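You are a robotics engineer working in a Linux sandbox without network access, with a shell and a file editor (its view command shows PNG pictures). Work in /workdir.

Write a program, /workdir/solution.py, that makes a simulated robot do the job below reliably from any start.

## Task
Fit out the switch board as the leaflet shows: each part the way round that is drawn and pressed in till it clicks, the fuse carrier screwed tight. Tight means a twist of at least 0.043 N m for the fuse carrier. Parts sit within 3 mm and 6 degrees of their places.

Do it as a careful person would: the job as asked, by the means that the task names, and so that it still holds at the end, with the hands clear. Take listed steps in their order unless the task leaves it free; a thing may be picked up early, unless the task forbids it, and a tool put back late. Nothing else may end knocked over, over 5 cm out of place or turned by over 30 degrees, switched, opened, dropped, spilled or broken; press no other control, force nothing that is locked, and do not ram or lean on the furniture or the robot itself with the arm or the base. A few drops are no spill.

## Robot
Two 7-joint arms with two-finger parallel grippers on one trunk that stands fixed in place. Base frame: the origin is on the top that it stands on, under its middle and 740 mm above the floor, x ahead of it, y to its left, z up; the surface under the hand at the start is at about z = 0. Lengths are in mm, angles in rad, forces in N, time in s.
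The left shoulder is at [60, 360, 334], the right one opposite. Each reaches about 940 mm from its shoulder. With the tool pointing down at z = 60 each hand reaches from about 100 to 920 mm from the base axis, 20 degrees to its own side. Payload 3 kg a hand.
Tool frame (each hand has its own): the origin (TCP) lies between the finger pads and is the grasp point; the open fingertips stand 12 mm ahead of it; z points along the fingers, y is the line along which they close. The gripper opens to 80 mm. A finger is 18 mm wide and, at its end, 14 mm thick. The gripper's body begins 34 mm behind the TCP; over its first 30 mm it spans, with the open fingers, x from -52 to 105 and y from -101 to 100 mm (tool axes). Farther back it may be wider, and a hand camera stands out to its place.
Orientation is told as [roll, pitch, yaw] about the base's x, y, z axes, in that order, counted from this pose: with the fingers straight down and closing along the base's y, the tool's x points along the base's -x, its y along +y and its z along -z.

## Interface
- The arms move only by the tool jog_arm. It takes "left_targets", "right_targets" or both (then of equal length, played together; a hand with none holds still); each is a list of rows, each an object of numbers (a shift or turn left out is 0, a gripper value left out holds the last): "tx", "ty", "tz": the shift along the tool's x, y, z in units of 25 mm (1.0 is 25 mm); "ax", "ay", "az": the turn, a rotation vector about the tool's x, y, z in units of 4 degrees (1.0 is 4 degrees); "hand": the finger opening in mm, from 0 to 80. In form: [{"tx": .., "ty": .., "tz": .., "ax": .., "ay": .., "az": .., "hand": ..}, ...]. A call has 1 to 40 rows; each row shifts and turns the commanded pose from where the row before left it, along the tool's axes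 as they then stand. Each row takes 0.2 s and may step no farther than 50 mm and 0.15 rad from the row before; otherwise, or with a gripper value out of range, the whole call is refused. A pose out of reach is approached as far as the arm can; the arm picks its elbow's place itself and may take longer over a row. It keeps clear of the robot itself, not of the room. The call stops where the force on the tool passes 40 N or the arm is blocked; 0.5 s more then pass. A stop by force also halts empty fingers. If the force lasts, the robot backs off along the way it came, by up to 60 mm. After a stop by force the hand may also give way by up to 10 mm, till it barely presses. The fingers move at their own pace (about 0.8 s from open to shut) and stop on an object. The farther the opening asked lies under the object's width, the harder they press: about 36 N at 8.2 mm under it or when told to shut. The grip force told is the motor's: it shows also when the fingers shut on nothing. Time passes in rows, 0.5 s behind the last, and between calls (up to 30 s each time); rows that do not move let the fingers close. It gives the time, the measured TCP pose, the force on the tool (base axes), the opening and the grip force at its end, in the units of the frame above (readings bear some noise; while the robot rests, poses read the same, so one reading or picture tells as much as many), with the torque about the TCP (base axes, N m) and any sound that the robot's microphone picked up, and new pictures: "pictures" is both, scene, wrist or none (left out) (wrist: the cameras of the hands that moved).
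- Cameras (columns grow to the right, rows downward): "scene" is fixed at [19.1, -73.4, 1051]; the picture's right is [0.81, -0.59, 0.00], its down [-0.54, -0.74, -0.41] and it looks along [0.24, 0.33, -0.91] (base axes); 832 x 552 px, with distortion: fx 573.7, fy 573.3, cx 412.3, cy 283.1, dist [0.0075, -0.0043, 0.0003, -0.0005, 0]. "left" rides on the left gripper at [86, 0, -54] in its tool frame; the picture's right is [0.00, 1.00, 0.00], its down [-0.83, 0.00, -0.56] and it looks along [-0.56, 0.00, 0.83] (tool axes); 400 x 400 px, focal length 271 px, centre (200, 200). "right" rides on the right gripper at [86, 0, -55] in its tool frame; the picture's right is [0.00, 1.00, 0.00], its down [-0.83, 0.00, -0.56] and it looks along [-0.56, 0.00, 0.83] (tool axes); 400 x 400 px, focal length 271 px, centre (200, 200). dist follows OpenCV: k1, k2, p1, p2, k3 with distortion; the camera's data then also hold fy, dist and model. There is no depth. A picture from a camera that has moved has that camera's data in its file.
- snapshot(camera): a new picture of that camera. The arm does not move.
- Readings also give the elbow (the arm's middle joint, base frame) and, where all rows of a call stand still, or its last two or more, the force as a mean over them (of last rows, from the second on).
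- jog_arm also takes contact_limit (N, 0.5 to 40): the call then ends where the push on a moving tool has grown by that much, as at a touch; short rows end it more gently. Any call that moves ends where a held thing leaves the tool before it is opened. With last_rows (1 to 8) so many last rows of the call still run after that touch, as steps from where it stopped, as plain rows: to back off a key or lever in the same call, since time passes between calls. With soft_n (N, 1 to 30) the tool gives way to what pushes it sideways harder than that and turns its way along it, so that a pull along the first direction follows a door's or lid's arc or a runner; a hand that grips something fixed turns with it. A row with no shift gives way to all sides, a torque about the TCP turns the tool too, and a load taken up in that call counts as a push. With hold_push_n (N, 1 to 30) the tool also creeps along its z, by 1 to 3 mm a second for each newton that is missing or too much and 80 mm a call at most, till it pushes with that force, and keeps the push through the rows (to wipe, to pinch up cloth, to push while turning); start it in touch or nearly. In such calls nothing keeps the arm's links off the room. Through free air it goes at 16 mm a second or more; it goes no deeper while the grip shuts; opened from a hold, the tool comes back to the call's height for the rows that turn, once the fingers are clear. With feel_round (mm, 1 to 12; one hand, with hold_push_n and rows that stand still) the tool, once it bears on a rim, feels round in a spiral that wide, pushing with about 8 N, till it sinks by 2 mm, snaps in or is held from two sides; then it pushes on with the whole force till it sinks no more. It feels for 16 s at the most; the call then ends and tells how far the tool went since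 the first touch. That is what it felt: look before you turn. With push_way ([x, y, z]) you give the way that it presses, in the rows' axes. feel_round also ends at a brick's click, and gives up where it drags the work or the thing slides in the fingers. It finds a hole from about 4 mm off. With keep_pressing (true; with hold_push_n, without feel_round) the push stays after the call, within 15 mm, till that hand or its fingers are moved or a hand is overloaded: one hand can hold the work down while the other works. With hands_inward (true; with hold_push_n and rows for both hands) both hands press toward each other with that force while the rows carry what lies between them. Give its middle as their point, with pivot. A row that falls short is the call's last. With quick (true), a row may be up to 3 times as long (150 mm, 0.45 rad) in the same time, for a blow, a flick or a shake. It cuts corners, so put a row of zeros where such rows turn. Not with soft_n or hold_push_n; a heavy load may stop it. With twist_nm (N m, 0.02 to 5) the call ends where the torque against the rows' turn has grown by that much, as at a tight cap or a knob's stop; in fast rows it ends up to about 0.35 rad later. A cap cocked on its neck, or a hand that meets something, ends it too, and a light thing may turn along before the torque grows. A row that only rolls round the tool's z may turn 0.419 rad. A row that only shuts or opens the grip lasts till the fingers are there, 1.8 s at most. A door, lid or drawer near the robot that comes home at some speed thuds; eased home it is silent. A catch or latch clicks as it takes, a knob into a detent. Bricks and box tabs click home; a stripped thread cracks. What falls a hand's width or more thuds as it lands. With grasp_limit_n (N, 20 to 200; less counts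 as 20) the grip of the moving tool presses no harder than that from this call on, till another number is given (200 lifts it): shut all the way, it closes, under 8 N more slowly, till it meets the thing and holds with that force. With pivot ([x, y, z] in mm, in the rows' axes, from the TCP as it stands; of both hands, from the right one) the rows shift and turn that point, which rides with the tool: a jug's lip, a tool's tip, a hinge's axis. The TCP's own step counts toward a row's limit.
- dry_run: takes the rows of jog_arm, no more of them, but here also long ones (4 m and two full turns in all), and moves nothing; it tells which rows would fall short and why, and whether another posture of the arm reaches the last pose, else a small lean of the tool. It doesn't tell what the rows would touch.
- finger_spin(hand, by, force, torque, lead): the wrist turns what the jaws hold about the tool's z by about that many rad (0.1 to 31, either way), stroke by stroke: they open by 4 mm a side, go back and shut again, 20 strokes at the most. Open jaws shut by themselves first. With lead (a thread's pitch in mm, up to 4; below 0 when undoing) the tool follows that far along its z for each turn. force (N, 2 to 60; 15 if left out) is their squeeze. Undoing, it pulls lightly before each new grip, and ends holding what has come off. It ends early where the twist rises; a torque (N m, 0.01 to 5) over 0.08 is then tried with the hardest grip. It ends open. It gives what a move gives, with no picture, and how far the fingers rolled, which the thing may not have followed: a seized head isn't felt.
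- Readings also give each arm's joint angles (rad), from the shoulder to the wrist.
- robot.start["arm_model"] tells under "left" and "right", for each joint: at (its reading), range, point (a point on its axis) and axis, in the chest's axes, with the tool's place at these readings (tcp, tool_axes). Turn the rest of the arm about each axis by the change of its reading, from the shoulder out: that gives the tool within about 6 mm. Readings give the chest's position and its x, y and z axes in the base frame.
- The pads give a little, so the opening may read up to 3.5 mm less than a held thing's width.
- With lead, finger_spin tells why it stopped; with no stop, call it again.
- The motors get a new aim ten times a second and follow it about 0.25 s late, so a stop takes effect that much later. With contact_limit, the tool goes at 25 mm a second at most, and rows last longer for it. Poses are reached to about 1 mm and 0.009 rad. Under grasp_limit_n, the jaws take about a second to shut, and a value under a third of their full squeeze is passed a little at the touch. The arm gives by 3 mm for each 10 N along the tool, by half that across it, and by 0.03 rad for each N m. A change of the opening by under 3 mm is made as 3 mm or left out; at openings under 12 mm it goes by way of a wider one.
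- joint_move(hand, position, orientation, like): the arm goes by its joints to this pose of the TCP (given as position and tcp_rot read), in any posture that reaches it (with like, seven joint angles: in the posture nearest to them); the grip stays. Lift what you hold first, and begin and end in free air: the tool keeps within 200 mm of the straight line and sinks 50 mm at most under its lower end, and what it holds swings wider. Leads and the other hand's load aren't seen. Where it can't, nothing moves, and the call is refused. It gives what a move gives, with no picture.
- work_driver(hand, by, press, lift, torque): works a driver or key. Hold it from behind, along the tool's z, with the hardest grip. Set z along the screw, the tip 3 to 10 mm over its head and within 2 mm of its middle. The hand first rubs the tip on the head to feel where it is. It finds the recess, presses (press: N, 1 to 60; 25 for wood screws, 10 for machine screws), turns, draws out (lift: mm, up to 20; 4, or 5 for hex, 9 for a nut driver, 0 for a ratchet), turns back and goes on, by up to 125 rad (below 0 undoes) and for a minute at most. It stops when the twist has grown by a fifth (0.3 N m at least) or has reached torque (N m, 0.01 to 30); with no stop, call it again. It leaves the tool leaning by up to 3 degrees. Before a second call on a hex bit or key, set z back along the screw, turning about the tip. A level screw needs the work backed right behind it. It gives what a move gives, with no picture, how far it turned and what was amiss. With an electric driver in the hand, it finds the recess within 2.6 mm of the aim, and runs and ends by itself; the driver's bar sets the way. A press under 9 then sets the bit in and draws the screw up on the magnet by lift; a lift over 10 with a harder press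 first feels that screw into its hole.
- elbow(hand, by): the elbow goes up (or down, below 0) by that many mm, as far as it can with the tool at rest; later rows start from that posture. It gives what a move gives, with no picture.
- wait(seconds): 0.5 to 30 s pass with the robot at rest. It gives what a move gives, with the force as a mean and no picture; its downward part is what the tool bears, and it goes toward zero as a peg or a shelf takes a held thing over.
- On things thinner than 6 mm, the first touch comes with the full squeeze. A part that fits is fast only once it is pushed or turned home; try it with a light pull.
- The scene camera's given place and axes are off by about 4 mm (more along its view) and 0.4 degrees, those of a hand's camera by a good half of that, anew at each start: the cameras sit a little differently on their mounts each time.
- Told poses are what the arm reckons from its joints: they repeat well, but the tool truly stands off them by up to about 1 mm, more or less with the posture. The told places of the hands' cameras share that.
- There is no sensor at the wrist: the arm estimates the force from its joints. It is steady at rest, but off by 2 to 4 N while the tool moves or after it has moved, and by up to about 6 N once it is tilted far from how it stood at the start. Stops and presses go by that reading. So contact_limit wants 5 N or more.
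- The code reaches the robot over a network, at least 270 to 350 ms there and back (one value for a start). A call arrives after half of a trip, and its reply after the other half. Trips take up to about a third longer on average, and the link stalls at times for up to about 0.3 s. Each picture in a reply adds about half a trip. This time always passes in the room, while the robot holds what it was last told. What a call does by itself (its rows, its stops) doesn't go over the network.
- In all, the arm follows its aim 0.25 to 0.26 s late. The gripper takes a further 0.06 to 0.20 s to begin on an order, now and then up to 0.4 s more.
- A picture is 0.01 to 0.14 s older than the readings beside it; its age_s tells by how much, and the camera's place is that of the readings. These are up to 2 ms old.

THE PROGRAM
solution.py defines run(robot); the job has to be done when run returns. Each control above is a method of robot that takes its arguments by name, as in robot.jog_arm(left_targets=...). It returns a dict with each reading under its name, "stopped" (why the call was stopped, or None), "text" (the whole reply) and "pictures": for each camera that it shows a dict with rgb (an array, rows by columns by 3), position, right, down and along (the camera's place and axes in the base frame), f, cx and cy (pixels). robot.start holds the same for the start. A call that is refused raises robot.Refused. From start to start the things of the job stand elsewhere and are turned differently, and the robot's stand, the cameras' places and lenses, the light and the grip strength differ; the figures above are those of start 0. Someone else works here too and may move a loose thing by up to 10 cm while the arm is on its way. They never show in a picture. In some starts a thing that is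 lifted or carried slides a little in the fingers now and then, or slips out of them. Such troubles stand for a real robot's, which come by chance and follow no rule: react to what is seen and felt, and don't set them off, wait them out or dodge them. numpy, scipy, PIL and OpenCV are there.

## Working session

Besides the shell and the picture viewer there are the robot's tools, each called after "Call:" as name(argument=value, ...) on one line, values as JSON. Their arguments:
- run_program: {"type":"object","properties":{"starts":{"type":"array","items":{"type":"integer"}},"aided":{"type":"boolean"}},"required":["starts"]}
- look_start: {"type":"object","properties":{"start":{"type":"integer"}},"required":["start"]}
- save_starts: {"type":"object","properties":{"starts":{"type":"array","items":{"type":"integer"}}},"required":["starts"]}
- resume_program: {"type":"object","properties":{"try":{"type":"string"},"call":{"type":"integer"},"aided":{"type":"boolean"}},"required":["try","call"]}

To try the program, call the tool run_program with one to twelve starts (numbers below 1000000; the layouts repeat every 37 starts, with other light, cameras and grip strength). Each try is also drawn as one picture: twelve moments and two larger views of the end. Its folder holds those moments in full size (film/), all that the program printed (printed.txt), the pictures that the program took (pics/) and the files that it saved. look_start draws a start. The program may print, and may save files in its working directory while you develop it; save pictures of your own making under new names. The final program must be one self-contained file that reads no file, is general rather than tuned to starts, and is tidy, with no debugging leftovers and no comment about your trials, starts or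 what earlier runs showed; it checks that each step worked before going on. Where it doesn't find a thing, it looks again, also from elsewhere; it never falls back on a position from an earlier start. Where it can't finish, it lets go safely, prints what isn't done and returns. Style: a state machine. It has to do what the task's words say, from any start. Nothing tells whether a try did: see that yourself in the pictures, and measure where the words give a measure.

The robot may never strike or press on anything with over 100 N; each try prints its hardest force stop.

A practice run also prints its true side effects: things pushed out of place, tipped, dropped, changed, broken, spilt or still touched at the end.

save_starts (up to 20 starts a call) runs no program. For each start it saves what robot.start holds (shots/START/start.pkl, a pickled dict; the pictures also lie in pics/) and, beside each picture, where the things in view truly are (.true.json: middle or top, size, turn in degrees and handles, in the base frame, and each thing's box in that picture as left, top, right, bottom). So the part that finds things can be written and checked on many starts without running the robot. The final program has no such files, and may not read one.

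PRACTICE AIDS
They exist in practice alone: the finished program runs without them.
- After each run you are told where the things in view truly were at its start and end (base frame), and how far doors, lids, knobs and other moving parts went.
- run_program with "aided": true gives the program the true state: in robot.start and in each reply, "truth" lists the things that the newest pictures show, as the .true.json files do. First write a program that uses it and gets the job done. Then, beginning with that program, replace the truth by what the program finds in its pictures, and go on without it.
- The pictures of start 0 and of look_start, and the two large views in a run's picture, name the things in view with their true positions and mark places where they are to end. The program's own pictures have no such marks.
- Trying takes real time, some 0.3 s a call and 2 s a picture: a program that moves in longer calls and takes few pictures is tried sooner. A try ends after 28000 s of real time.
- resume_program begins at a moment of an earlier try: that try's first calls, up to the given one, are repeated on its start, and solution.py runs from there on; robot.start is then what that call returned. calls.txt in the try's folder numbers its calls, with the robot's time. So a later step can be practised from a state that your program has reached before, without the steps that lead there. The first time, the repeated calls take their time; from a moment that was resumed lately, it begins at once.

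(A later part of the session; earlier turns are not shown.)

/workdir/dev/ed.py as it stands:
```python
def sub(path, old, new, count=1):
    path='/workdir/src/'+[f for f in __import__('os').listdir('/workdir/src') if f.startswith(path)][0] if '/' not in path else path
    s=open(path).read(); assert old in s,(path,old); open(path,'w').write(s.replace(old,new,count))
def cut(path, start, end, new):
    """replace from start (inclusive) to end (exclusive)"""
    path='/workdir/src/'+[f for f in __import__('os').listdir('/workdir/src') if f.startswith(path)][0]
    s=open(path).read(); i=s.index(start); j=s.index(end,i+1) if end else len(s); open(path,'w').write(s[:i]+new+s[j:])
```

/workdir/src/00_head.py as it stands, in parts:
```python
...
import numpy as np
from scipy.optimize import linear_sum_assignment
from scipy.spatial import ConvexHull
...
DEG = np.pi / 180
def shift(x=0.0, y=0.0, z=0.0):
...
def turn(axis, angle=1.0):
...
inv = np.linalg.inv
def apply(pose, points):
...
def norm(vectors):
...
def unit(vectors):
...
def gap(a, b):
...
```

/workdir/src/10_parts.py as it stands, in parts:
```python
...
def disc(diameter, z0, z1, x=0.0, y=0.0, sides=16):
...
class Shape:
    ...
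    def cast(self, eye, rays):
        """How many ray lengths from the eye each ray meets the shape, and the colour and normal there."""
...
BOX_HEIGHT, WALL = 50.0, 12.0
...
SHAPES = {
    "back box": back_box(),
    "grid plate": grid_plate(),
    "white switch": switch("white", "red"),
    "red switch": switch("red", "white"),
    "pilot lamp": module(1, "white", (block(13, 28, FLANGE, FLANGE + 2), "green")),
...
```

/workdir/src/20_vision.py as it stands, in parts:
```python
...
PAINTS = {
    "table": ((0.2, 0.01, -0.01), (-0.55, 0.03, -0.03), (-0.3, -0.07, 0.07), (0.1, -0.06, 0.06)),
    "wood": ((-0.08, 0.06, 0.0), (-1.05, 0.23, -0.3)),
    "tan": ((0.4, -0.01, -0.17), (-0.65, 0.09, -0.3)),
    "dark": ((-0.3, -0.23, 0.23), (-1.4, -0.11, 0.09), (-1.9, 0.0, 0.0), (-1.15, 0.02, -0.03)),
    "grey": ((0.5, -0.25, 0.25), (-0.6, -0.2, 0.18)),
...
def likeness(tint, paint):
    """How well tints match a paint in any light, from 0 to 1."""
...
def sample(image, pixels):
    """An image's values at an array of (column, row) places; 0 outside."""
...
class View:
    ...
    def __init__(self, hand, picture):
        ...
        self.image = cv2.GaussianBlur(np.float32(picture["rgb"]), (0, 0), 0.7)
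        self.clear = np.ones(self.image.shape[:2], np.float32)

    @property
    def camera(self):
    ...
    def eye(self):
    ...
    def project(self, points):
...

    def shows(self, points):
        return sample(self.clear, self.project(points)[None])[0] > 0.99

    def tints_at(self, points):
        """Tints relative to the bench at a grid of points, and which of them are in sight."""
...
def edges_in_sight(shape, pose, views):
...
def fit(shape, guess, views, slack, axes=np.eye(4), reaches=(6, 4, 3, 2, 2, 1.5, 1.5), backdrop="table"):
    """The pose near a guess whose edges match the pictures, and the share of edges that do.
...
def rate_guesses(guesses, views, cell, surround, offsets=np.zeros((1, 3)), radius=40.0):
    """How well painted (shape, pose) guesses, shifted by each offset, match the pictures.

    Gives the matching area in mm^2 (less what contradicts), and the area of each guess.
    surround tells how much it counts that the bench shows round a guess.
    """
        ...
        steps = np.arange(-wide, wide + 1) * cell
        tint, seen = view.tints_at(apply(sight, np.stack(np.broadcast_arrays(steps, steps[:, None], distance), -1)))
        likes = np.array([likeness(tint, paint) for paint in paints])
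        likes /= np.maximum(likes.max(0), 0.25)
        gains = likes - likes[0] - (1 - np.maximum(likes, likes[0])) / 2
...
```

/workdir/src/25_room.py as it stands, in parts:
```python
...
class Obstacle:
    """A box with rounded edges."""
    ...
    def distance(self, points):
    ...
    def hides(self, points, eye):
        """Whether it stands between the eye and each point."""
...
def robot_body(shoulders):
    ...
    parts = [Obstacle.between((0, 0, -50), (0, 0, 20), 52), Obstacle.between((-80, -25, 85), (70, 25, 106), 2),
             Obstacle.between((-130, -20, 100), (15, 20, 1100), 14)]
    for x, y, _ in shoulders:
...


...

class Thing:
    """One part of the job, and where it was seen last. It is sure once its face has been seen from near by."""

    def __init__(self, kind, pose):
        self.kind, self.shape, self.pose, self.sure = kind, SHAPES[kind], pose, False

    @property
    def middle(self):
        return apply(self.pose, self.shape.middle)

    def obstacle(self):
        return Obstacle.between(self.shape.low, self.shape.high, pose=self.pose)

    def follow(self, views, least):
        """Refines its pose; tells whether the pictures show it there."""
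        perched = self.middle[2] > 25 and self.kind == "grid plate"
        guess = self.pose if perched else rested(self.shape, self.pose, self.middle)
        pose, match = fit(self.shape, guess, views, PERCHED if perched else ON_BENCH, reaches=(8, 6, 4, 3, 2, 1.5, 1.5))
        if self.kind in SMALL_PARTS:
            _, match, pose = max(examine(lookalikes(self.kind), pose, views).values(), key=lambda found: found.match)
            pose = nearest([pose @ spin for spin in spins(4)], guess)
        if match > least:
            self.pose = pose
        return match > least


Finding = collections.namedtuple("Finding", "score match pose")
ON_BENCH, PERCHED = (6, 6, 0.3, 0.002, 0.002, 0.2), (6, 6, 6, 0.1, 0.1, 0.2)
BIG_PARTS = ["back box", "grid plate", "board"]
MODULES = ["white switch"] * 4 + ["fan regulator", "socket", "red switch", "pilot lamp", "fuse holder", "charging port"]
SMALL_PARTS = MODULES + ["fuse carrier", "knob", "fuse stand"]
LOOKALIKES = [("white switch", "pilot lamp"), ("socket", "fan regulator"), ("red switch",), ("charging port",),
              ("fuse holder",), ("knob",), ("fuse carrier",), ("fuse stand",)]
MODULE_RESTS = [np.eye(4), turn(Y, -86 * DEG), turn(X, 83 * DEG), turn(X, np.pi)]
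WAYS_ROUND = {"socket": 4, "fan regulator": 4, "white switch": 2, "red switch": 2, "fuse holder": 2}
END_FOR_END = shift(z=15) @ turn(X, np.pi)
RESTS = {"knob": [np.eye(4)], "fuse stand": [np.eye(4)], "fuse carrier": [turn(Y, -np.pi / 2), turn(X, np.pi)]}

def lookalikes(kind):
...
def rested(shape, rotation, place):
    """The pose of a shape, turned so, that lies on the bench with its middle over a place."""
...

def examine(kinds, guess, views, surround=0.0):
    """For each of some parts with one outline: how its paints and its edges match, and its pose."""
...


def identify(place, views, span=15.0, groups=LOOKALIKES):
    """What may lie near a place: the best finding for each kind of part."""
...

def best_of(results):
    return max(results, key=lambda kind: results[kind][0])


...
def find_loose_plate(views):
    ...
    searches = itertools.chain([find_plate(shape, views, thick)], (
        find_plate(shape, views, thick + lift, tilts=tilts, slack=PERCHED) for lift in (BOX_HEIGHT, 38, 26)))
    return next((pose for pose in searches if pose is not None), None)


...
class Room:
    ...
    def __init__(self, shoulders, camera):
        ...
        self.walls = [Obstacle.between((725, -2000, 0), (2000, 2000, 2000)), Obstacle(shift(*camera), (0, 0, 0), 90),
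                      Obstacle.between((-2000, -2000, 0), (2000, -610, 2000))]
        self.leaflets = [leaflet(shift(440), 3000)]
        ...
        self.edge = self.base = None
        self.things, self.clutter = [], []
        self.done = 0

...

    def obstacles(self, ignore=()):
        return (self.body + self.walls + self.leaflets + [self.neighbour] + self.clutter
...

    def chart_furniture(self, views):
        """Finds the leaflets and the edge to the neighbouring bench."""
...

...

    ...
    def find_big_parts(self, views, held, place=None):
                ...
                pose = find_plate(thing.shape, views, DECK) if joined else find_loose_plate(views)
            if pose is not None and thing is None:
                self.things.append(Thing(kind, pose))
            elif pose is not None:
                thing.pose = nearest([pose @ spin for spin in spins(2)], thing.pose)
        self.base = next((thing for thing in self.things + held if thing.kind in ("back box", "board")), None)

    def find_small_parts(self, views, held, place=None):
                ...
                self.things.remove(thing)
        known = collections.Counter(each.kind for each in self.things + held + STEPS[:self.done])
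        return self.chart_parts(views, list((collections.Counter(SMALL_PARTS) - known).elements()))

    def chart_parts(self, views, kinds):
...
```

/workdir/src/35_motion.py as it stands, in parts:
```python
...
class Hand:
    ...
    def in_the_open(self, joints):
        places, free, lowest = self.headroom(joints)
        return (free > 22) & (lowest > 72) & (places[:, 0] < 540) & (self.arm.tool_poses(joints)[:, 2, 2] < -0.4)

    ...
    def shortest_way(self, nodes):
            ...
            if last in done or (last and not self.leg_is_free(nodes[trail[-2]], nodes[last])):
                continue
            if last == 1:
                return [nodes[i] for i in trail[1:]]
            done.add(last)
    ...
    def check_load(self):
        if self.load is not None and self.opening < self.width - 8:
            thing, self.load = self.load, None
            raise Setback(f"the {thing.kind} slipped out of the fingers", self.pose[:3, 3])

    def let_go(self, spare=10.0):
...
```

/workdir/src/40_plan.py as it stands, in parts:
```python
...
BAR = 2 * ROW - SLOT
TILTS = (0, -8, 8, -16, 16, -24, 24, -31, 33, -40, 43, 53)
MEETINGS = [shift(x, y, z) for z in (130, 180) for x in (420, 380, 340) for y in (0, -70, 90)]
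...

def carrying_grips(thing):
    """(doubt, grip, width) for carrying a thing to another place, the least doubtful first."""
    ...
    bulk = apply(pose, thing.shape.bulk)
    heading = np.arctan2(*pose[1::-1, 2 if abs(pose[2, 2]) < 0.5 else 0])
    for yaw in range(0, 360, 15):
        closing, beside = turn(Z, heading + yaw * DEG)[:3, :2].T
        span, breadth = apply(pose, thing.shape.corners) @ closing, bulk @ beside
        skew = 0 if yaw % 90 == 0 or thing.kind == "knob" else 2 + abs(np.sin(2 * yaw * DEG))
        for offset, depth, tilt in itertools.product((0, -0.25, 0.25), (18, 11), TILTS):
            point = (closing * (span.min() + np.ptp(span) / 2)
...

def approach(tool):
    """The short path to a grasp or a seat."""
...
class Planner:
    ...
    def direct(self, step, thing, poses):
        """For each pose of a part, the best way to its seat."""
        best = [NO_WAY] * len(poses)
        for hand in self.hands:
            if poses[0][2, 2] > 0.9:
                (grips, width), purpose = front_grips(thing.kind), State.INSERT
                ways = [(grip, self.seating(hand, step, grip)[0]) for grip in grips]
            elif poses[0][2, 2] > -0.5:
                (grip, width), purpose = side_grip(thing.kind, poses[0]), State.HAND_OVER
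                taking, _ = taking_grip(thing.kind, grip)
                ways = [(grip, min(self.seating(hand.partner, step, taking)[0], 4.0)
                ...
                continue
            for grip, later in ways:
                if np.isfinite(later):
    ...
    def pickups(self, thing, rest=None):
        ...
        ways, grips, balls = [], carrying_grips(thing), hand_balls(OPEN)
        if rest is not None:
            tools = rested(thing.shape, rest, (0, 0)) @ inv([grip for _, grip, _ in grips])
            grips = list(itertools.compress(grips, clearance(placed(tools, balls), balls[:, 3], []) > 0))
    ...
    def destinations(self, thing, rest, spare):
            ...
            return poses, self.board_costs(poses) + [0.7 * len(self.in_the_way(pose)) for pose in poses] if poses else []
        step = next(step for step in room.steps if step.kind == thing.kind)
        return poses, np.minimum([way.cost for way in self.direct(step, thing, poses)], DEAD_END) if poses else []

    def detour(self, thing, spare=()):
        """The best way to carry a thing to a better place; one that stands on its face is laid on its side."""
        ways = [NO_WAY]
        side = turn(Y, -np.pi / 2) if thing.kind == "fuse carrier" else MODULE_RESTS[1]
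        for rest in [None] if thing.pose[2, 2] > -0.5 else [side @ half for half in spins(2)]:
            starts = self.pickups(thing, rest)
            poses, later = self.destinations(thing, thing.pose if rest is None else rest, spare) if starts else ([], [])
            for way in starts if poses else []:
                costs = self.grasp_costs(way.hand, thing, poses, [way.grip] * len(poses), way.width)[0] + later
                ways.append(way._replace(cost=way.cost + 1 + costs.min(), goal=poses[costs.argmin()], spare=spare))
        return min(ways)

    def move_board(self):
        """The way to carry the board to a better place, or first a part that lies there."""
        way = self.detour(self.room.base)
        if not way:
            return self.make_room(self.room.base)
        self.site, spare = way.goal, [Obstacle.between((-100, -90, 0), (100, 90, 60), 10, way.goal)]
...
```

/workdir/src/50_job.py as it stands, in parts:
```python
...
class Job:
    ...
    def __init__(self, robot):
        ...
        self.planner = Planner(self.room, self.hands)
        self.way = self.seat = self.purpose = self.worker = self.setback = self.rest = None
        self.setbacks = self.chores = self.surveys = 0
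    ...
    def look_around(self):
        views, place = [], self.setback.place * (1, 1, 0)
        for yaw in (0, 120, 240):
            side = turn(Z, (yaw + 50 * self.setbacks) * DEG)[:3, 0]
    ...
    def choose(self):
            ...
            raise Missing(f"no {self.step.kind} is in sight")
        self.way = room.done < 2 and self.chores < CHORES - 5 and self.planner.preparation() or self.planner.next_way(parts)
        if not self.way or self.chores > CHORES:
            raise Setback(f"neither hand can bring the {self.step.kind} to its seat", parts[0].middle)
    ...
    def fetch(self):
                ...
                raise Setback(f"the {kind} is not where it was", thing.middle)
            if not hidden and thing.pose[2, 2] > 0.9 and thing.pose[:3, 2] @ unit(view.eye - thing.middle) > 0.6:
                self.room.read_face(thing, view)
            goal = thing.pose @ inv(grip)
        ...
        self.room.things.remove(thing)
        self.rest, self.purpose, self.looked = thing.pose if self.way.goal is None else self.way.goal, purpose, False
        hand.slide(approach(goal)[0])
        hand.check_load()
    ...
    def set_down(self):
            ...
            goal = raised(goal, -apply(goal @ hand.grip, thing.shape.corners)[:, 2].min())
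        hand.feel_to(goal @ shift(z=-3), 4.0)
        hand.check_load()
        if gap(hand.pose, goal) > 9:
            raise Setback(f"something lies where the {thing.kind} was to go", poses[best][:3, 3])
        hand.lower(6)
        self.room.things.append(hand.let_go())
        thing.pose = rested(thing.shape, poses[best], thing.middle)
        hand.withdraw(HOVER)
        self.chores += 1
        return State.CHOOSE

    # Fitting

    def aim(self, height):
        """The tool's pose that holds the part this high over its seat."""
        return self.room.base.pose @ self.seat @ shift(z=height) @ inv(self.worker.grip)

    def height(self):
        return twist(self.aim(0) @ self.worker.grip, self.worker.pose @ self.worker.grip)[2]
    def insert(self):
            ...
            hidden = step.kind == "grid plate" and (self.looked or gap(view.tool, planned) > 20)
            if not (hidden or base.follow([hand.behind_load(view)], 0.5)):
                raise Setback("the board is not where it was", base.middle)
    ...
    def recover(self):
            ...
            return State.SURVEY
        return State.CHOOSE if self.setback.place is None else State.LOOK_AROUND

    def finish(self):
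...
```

View /tmp/a.png

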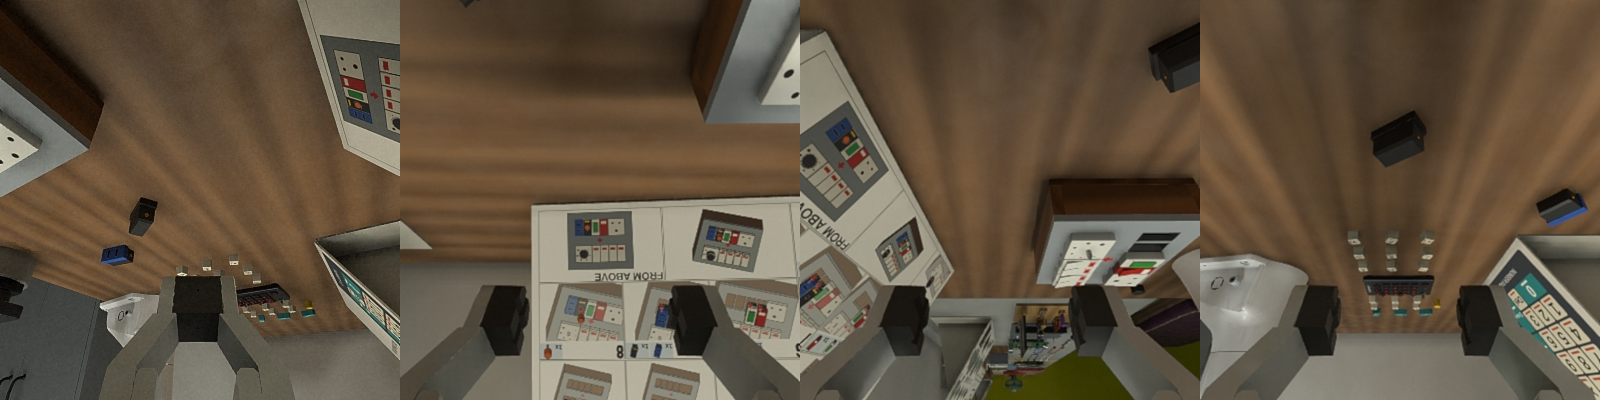

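```bash
cd /workdir && cat > /tmp/p.py <<'E'
import sys; sys.path.insert(0,'dev')
from ed import *
# no wrapping round the mast
sub('25','Obstacle.between((-130, -20, 100), (15, 20, 1100), 14)]','Obstacle.between((-2000, -20, 100), (15, 20, 2000), 14)]')
sub('25','''                      Obstacle.between((-2000, -2000, 0), (2000, -610, 2000))]''','''                      Obstacle.between((-2000, -2000, 0), (2000, -610, 2000)),
                      Obstacle.between((-2000, -2000, 0), (-350, 2000, 2000))]''')
sub('35','''        return (free > 22) & (lowest > 72) & (places[:, 0] < 540) & (self.arm.tool_poses(joints)[:, 2, 2] < -0.4)''',
'''        pointing_down = self.arm.tool_poses(joints)[:, 2, 2] < -0.4
        return (free > 22) & (lowest > 72) & (abs(places[:, 0] - 300) < 240) & (places[:, 2] < 560) & pointing_down''')
# view: scenery
sub('20','''        self.clear = np.ones(self.image.shape[:2], np.float32)
''','''        self.clear = np.ones(self.image.shape[:2], np.float32)
        self.depth = self.explained = None
''')
sub('20','''    def shows(self, points):''','''    def against(self, things):
        """This picture with the depth of the bench or thing that each pixel should show, and how well it does."""
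        view, size = copy.copy(self), self.clear.shape
        pixels = np.indices(size).reshape(2, -1)[::-1].T
        rays = unit(np.c_[(pixels - self.centre) / self.focal, np.ones(len(pixels))]) @ self.camera[:3, :3].T
        depth, paints = self.eye[2] / np.maximum(-rays[:, 2], 0.01), np.full(len(rays), "table", "U8")
        for thing in things:
            met = np.flatnonzero(thing.obstacle().hides(self.eye + rays * depth[:, None], self.eye))
            for some in np.array_split(met, len(met) // 3000 + 1):
                reach, paint, _ = thing.shape.cast(apply(inv(thing.pose), self.eye), rays[some] @ thing.pose[:3, :3])
                nearer = reach < depth[some]
                depth[some[nearer]], paints[some[nearer]] = reach[nearer], paint[nearer]
        tint, paints = self.tints(), paints.reshape(size)
        view.depth = np.float32(depth.reshape(size))
        view.explained = np.max([likeness(tint, paint) * cv2.dilate(np.uint8(paints == paint), np.ones((3, 3)))
                                 for paint in PAINTS], 0)
        return view

    def tints(self):
        return tints(self.image) - np.float32(self.hand.bench)

    def shows(self, points):''')
sub('20','''        tint, seen = view.tints_at(apply(sight, np.stack(np.broadcast_arrays(steps, steps[:, None], distance), -1)))
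        likes = np.array([likeness(tint, paint) for paint in paints])
''','''        patch = apply(sight, np.stack(np.broadcast_arrays(steps, steps[:, None], distance), -1))
        tint, seen = view.tints_at(patch)
        likes = np.array([likeness(tint, paint) for paint in paints])
        if view.explained is not None:
            likes[0] = sample(view.explained, view.project(patch))
            seen &= sample(view.depth, view.project(patch)) > distance - 10
''')
sub('20','surround tells how much it counts that the bench shows round a guess.','surround tells how much it counts that the backdrop shows round a guess.')
cut('25','class Thing:','Finding = ','''class Thing:
    """One part of the job, and where it was seen last.

    It is sure once its face has been seen from near by, and askew if it lies or leans on something else.
    """

    def __init__(self, kind, pose):
        self.kind, self.shape, self.pose, self.sure, self.askew = kind, SHAPES[kind], pose, False, False

    @property
    def middle(self):
        return apply(self.pose, self.shape.middle)

    def obstacle(self):
        return Obstacle.between(self.shape.low, self.shape.high, pose=self.pose)

    def pieces(self):
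        return [Obstacle.between(points.min(0), points.max(0), pose=self.pose) for points, _ in self.shape.solids]

    def follow(self, views, least):
        """Refines its pose; tells whether the pictures show it there."""
        guess = self.pose if self.askew else rested(self.shape, self.pose, self.middle)
        slack, backdrop = ((3, 3, 2, 0.04, 0.04, 0.1), None) if self.askew else (ON_BENCH, "table")
        pose, match = fit(self.shape, guess, views, slack, reaches=(8, 6, 4, 3, 2, 1.5, 1.5), backdrop=backdrop)
        if self.kind in SMALL_PARTS and not self.askew:
            _, match, pose = max(examine(lookalikes(self.kind), pose, views).values(), key=lambda found: found.match)
            pose = nearest([pose @ spin for spin in spins(4)], guess)
        if match > least:
            self.pose = pose
        return match > least


''')
sub('25','ON_BENCH, PERCHED = (6, 6, 0.3, 0.002, 0.002, 0.2), (6, 6, 6, 0.1, 0.1, 0.2)\n','ON_BENCH, ANYHOW = (6, 6, 0.3, 0.002, 0.002, 0.2), (6, 6, 6, 0.2, 0.2, 0.2)\n')
sub('25','slack=PERCHED) for lift in (BOX_HEIGHT, 38, 26)))','slack=ANYHOW) for lift in (BOX_HEIGHT, 30, 12)))')
sub('25','''RESTS = {"knob": [np.eye(4)], "fuse stand": [np.eye(4)], "fuse carrier": [turn(Y, -np.pi / 2), turn(X, np.pi)]}''',
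'''RESTS = {"knob": [np.eye(4), turn(Y, -np.pi / 2)], "fuse carrier": [turn(Y, -np.pi / 2), turn(X, np.pi)],
         "fuse stand": [np.eye(4)]}''')
sub('25','END_FOR_END = shift(z=15) @ turn(X, np.pi)','END_FOR_END = shift(z=15.5) @ turn(X, np.pi)')
cut('25','def examine(','def identify(','''def bore_down(pose, views):
    """The knob's pose, turned end for end if need be so that its black bore lies in its underside."""
    rings = np.array([disc(diameter, 0, 0)[:16] for diameter in (3, 17)])
    vote = 0.0
    for view, (side, underside) in itertools.product(views, ((1, pose), (-1, pose @ END_FOR_END))):
        tint, seen = view.tints_at(apply(underside, rings))
        facing = max(-underside[:3, 2] @ unit(view.eye - underside[:3, 3]) - 0.2, 0)
        vote += side * seen.all() * facing * (np.diff(np.median(tint[..., 0], 1))[0] - 0.25) / gap(view.camera, pose)
    return pose if vote >= 0 else rested(SHAPES["knob"], pose @ END_FOR_END, apply(pose, 8 * Z))


def examine(kinds, guess, views, surround=0.0):
    """For each of some parts with one outline: how its paints and its edges match, and its pose."""
    findings = {}
    for kind, (score, quality, pose) in tell_apart(kinds, guess, views, surround).items():
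        shape, starts = SHAPES[kind], [pose] + [pose @ END_FOR_END] * (kind == "fuse carrier")
        fits = [fit(shape, rested(shape, start, apply(start, shape.middle)), views, ON_BENCH, reaches=(4, 3, 2, 1.5, 1.5))
                for start in starts]
        proofs = [(support - 0.4) * edges_in_sight(shape, pose, views) for pose, support in fits]
        pose, support = fits[int(proofs[-1] > proofs[0] + 4)]
        findings[kind] = Finding(score * (1 + support), min(1.25 * support, (support + quality) / 2),
                                 bore_down(pose, views) if kind == "knob" else pose)
    return findings


''')
sub('25','def best_of(results):','''def identify_askew(kind, place, views):
    """The best finding for a part that lies anyhow near a place."""
    shape, ranks = SHAPES[kind], np.arange(100)
    rotations = [turn(Z, 2.4 * k) @ turn(Y, np.arccos(1 - (k + 0.5) / 50)) @ turn(Z, spin * DEG)
                 for k in ranks for spin in (range(0, 180, 20) if kind in MODULES else [0])]
    guesses = [(shape, shift(*place) @ rotation @ shift(*-shape.middle)) for rotation in rotations]
    offsets = np.array(list(itertools.product(np.arange(-12, 13, 3.0), repeat=3)))
    scores, _ = rate_guesses(guesses, views, 2.0, 0.4, offsets)
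    fits = [fit(shape, shift(*offsets[scores[i].argmax()]) @ guesses[i][1], views, ANYHOW, backdrop=None)
            for i in np.argsort(-scores.max(1))[:16]]
    scores, areas = rate_guesses([(shape, pose) for pose, _ in fits], views, 0.8, 0.4)
    return max((Finding(score * support, (support + score / area) / 2, pose)
                for (pose, support), score, area in zip(fits, scores[:, 0], areas)), key=lambda found: found.score)


def best_of(results):''')
sub('25','''        self.things, self.clutter = [], []
''','''        self.things, self.clutter, self.fallen = [], [], set()
''')
cut('25','    def obstacles(self, ignore','    def chart_furniture','''    def furniture(self):
        return self.body + self.walls + self.leaflets + [self.neighbour] + self.clutter

    def obstacles(self, ignore=()):
        """All that is in the way; piece by piece if a thing that lies on something else is to be taken."""
        finely = any(thing.askew for thing in ignore)
        return self.furniture() + [box for thing in self.things if thing not in ignore
                                   for box in (thing.pieces() if finely else [thing.obstacle()])]

''')
sub('25','''            if pose is not None and thing is None:
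                self.things.append(Thing(kind, pose))
            elif pose is not None:
                thing.pose = nearest([pose @ spin for spin in spins(2)], thing.pose)
''','''            if pose is None:
                continue
            if thing is None:
                thing = Thing(kind, pose)
                self.things.append(thing)
            thing.pose = nearest([pose @ spin for spin in spins(2)], thing.pose)
            thing.askew = abs(thing.pose - rested(thing.shape, thing.pose, thing.middle)).max() > 4 or pose[2, 2] < 0.999
''')
sub('25','''        known = collections.Counter(each.kind for each in self.things + held + STEPS[:self.done])
        return self.chart_parts(views, list((collections.Counter(SMALL_PARTS) - known).elements()))
''','''        others = self.chart_parts(views, self.missing(held))
        self.fallen &= set(self.missing(held)) | {thing.kind for thing in self.things if thing.askew}
        for kind in self.fallen & set(self.missing(held)):
            self.find_fallen(kind, [view.against(self.things) for view in views])
        return others

    def missing(self, held):
        known = collections.Counter(each.kind for each in self.things + held + STEPS[:self.done])
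        return list((collections.Counter(SMALL_PARTS) - known).elements())

    def find_fallen(self, kind, views):
        """Looks for a part in any pose, at those points in space where the pictures show its paints unexplained."""
        points = np.stack(np.meshgrid(np.arange(20, 670, 4.0), np.arange(-480, self.edge, 4.0), np.arange(6, 96, 4.0)), -1)
        flat, votes = points.reshape(len(points), -1, 3), np.zeros(points.shape[:3], np.float32)
        for view in views:
            alike = np.max([likeness(view.tints(), paint) for paint in SHAPES[kind].telltales], 0)
            strange, pixels = np.float32(alike > view.explained + 0.1), view.project(flat)
            seen = (sample(view.clear, pixels) > 0.99) & (sample(view.depth, pixels) > norm(flat - view.eye))
            votes += (seen * (sample(strange, pixels) - 0.35)).reshape(votes.shape)
        votes = gaussian_filter(votes, 1.5)
        points, votes = points[votes > 0.2], votes[votes > 0.2]
        for box in self.furniture() + [thing.obstacle() for thing in self.things if thing.kind in SMALL_PARTS]:
            votes[box.distance(points) < 6] = 0
        findings = []
        while len(findings) < 4 and votes.any():
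            place = points[votes.argmax()]
            votes[norm(points - place) < 30] = 0
            near = [view for view in views if view.shows(place[None])[0]
                    and sample(view.depth, view.project(place[None, None]))[0, 0] > norm(place - view.eye)]
            if near:
                findings.append(identify_askew(kind, place, sorted(near, key=lambda view: norm(place - view.eye))[:3]))
        found = max((found for found in findings if found.match > 0.45), key=lambda found: found.score, default=None)
        if found:
            self.things.append(Thing(kind, found.pose))
            self.things[-1].askew = True
''')
sub('00','from scipy.optimize','from scipy.ndimage import gaussian_filter\nfrom scipy.optimize')
sub('35','''            thing, self.load = self.load, None
            raise Setback''','''            thing, self.load = self.load, None
            self.room.fallen.add(thing.kind)
            raise Setback''')
# planner
sub('40','TILTS = (0, -8, 8, -16, 16, -24, 24, -31, 33, -40, 43, 53)','TILTS = (0, -8, 8, -16, 16, -24, 24, -31, 33, 43, 53)')
sub('40','itertools.product((0, -0.25, 0.25), (18, 11), TILTS)','itertools.product((0, -0.25, 0.25), (18, 11, 7)[:2 + thing.askew], TILTS)')
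sub('40','def approach(tool):','''def wrong_way_up(kind, pose):
    return pose[2, 2] < (0.9 if kind == "knob" else -0.5)


def rests_for(thing):
    """How a thing may be laid down: as it lies or, if it lies the wrong way up, tipped so far that it topples on."""
    pose = thing.pose
    if thing.kind in BIG_PARTS:
        return [np.eye(4)]
    tipped = [turn(turn(Z, heading(pose) + yaw * DEG)[:3, 0], 70 * DEG) @ pose for yaw in range(0, 360, 90)]
    return [pose] + [rest for rest in tipped if wrong_way_up(thing.kind, pose) and rest[2, 2] > pose[2, 2] + 0.4]


def approach(tool):''')
sub('40','''    heading = np.arctan2(*pose[1::-1, 2 if abs(pose[2, 2]) < 0.5 else 0])
''','')
sub('40','turn(Z, heading + yaw * DEG)[:3, :2].T','turn(Z, heading(pose) + yaw * DEG)[:3, :2].T')
sub('40','def carrying_grips(thing):','''def heading(pose):
    """The bearing of a part's axis if that is about level, else of its x."""
    return np.arctan2(*pose[1::-1, 2 if abs(pose[2, 2]) < 0.5 else 0])


def carrying_grips(thing):''')
sub('40','''        best = [NO_WAY] * len(poses)
        for hand in self.hands:
''','''        best = [NO_WAY] * len(poses)
        if wrong_way_up(thing.kind, poses[0]) or thing.askew and thing.kind in SMALL_PARTS:
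            return best
        for hand in self.hands:
''')
sub('40','''            elif poses[0][2, 2] > -0.5:
                (grip, width)''','''            else:
                (grip, width)''')
sub('40','''            else:
                continue
            for grip, later''','''            for grip, later''')
sub('40','''        if rest is not None:
            tools =''','''        if rest is not None and thing.kind in SMALL_PARTS:
            tools =''')
sub('40','''        step = next(step for step in room.steps if step.kind == thing.kind)
''','''        if wrong_way_up(thing.kind, rest) or thing.askew:
            return poses, np.full(len(poses), 14 - 10 * max(rest[2, 2], -0.95) * wrong_way_up(thing.kind, rest))
        step = next(step for step in room.steps if step.kind == thing.kind)
''')
cut('40','    def detour(self','    def move_board','''    def detour(self, thing, spare=()):
        """The best way to carry a thing to a better place, or to turn it over."""
        ways = [NO_WAY]
        for rest in rests_for(thing):
            starts = self.pickups(thing, rest)
            poses, later = self.destinations(thing, rest, spare) if starts else ([], [])
            for way in starts if poses else []:
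                costs = self.grasp_costs(way.hand, thing, poses, [way.grip] * len(poses), way.width)[0] + later
                ways.append(way._replace(cost=way.cost + 1 + costs.min(), goal=poses[costs.argmin()], spare=spare))
        return min(ways)

    def rescue(self):
        """The way to lay a thing on the bench that has fallen on something else; the plate is fitted from there."""
        return min([self.detour(thing) for thing in self.room.things if thing.askew and thing.kind != "grid plate"],
                   default=NO_WAY)

''')
# job
sub('50','''        self.way = room.done < 2 and self.chores < CHORES - 5 and self.planner.preparation() or self.planner.next_way(parts)
''','''        early = room.done < 2 and self.chores < CHORES - 5
        self.way = self.planner.rescue() or early and self.planner.preparation() or self.planner.next_way(parts)
''')
sub('50','''            if not hidden and thing.pose[2, 2] > 0.9 and thing.pose[:3, 2] @ unit(view.eye - thing.middle) > 0.6:
''','''            facing = thing.pose[2, 2] > 0.9 and thing.pose[:3, 2] @ unit(view.eye - thing.middle) > 0.6
            if facing and not hidden and not thing.askew:
''')
sub('50','''        self.rest, self.purpose, self.looked = thing.pose if self.way.goal is None else self.way.goal, purpose, False
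''','''        self.rest, self.purpose, self.looked = rests_for(thing)[0] if self.way.goal is None else self.way.goal, purpose, False
        thing.askew = kind in SMALL_PARTS and (thing.askew or abs(self.rest[2, 2] - thing.pose[2, 2]) > 0.2)
''')
cut('50','''        hand.feel_to(goal @ shift(z=-3), 4.0)''','    # Fitting','''        hand.feel_to(goal @ shift(z=-3), 4.0)
        hand.check_load()
        doubt = 18 if thing.askew else 6
        if gap(hand.pose, goal) > doubt + 3:
            raise Setback(f"something lies where the {thing.kind} was to go", poses[best][:3, 3])
        hand.lower(doubt)
        hand.let_go()
        thing.pose = rested(thing.shape, poses[best], thing.middle)
        hand.withdraw(HOVER)
        self.chores += 1
        if thing.askew:
            self.room.fallen.add(thing.kind)
            self.place = thing.middle
            return State.LOOK_AROUND
        self.room.things.append(thing)
        return State.CHOOSE

''')
sub('50','''        views, place = [], self.setback.place * (1, 1, 0)
''','''        views, place = [], self.place * (1, 1, 0)
''')
sub('50','self.worker = self.setback = self.rest = None','self.worker = self.setback = self.rest = self.place = None')
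sub('50','''        return State.CHOOSE if self.setback.place is None else State.LOOK_AROUND
''','''        self.place = self.setback.place
        return State.CHOOSE if self.place is None else State.LOOK_AROUND
''')
sub('50','base.follow([hand.behind_load(view)], 0.5)):','base.follow([hand.behind_load(view)], 0.35 if self.looked else 0.5)):')
E
python3 /tmp/p.py; cat dev/mk.py; cat dev/h4.py
```

```text
"""mk.py [stop=STATE,n] [resume=run,call,STATE] [hook=file]"""
import sys,glob,pickle,base64
a=dict(x.split('=') for x in sys.argv[1:])
s=''.join(open(f).read() for f in sorted(glob.glob('/workdir/src/*.py')))+open('/workdir/dev/trace.py').read()
stop=a.get('stop'); s+='STOP = %r\n'%((stop.split(',')[0],int(stop.split(',')[1])) if stop else None,)
res=None
if 'resume' in a:
    run,n,st=a['resume'].split(','); saves=pickle.load(open(glob.glob(f'/workdir/runs/{run}*/log.pkl')[0],'rb'))[1]
    res=(int(n),st,base64.b64encode(saves[int(n),st]).decode())
s+='RESUME = %r\nHOOK = None\n'%(res,)
if 'hook' in a: s+=open(a['hook']).read()
open('/workdir/solution.py','w').write(s); compile(s,'solution.py','exec')
def HOOK(job,R):
    first=[STEPS[i] for i in (0,9,11,5,12)]; STEPS[:]=first+[s for s in STEPS if s not in first]
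    Planner.preparation=lambda s: NO_WAY
    job.work()
```

```bash
cd /workdir && wc -l src/*.py
```

```text
    76 src/00_head.py
   167 src/10_parts.py
   260 src/20_vision.py
   505 src/25_room.py
   145 src/30_arm.py
   389 src/35_motion.py
   372 src/40_plan.py
   394 src/50_job.py
  2308 total
```

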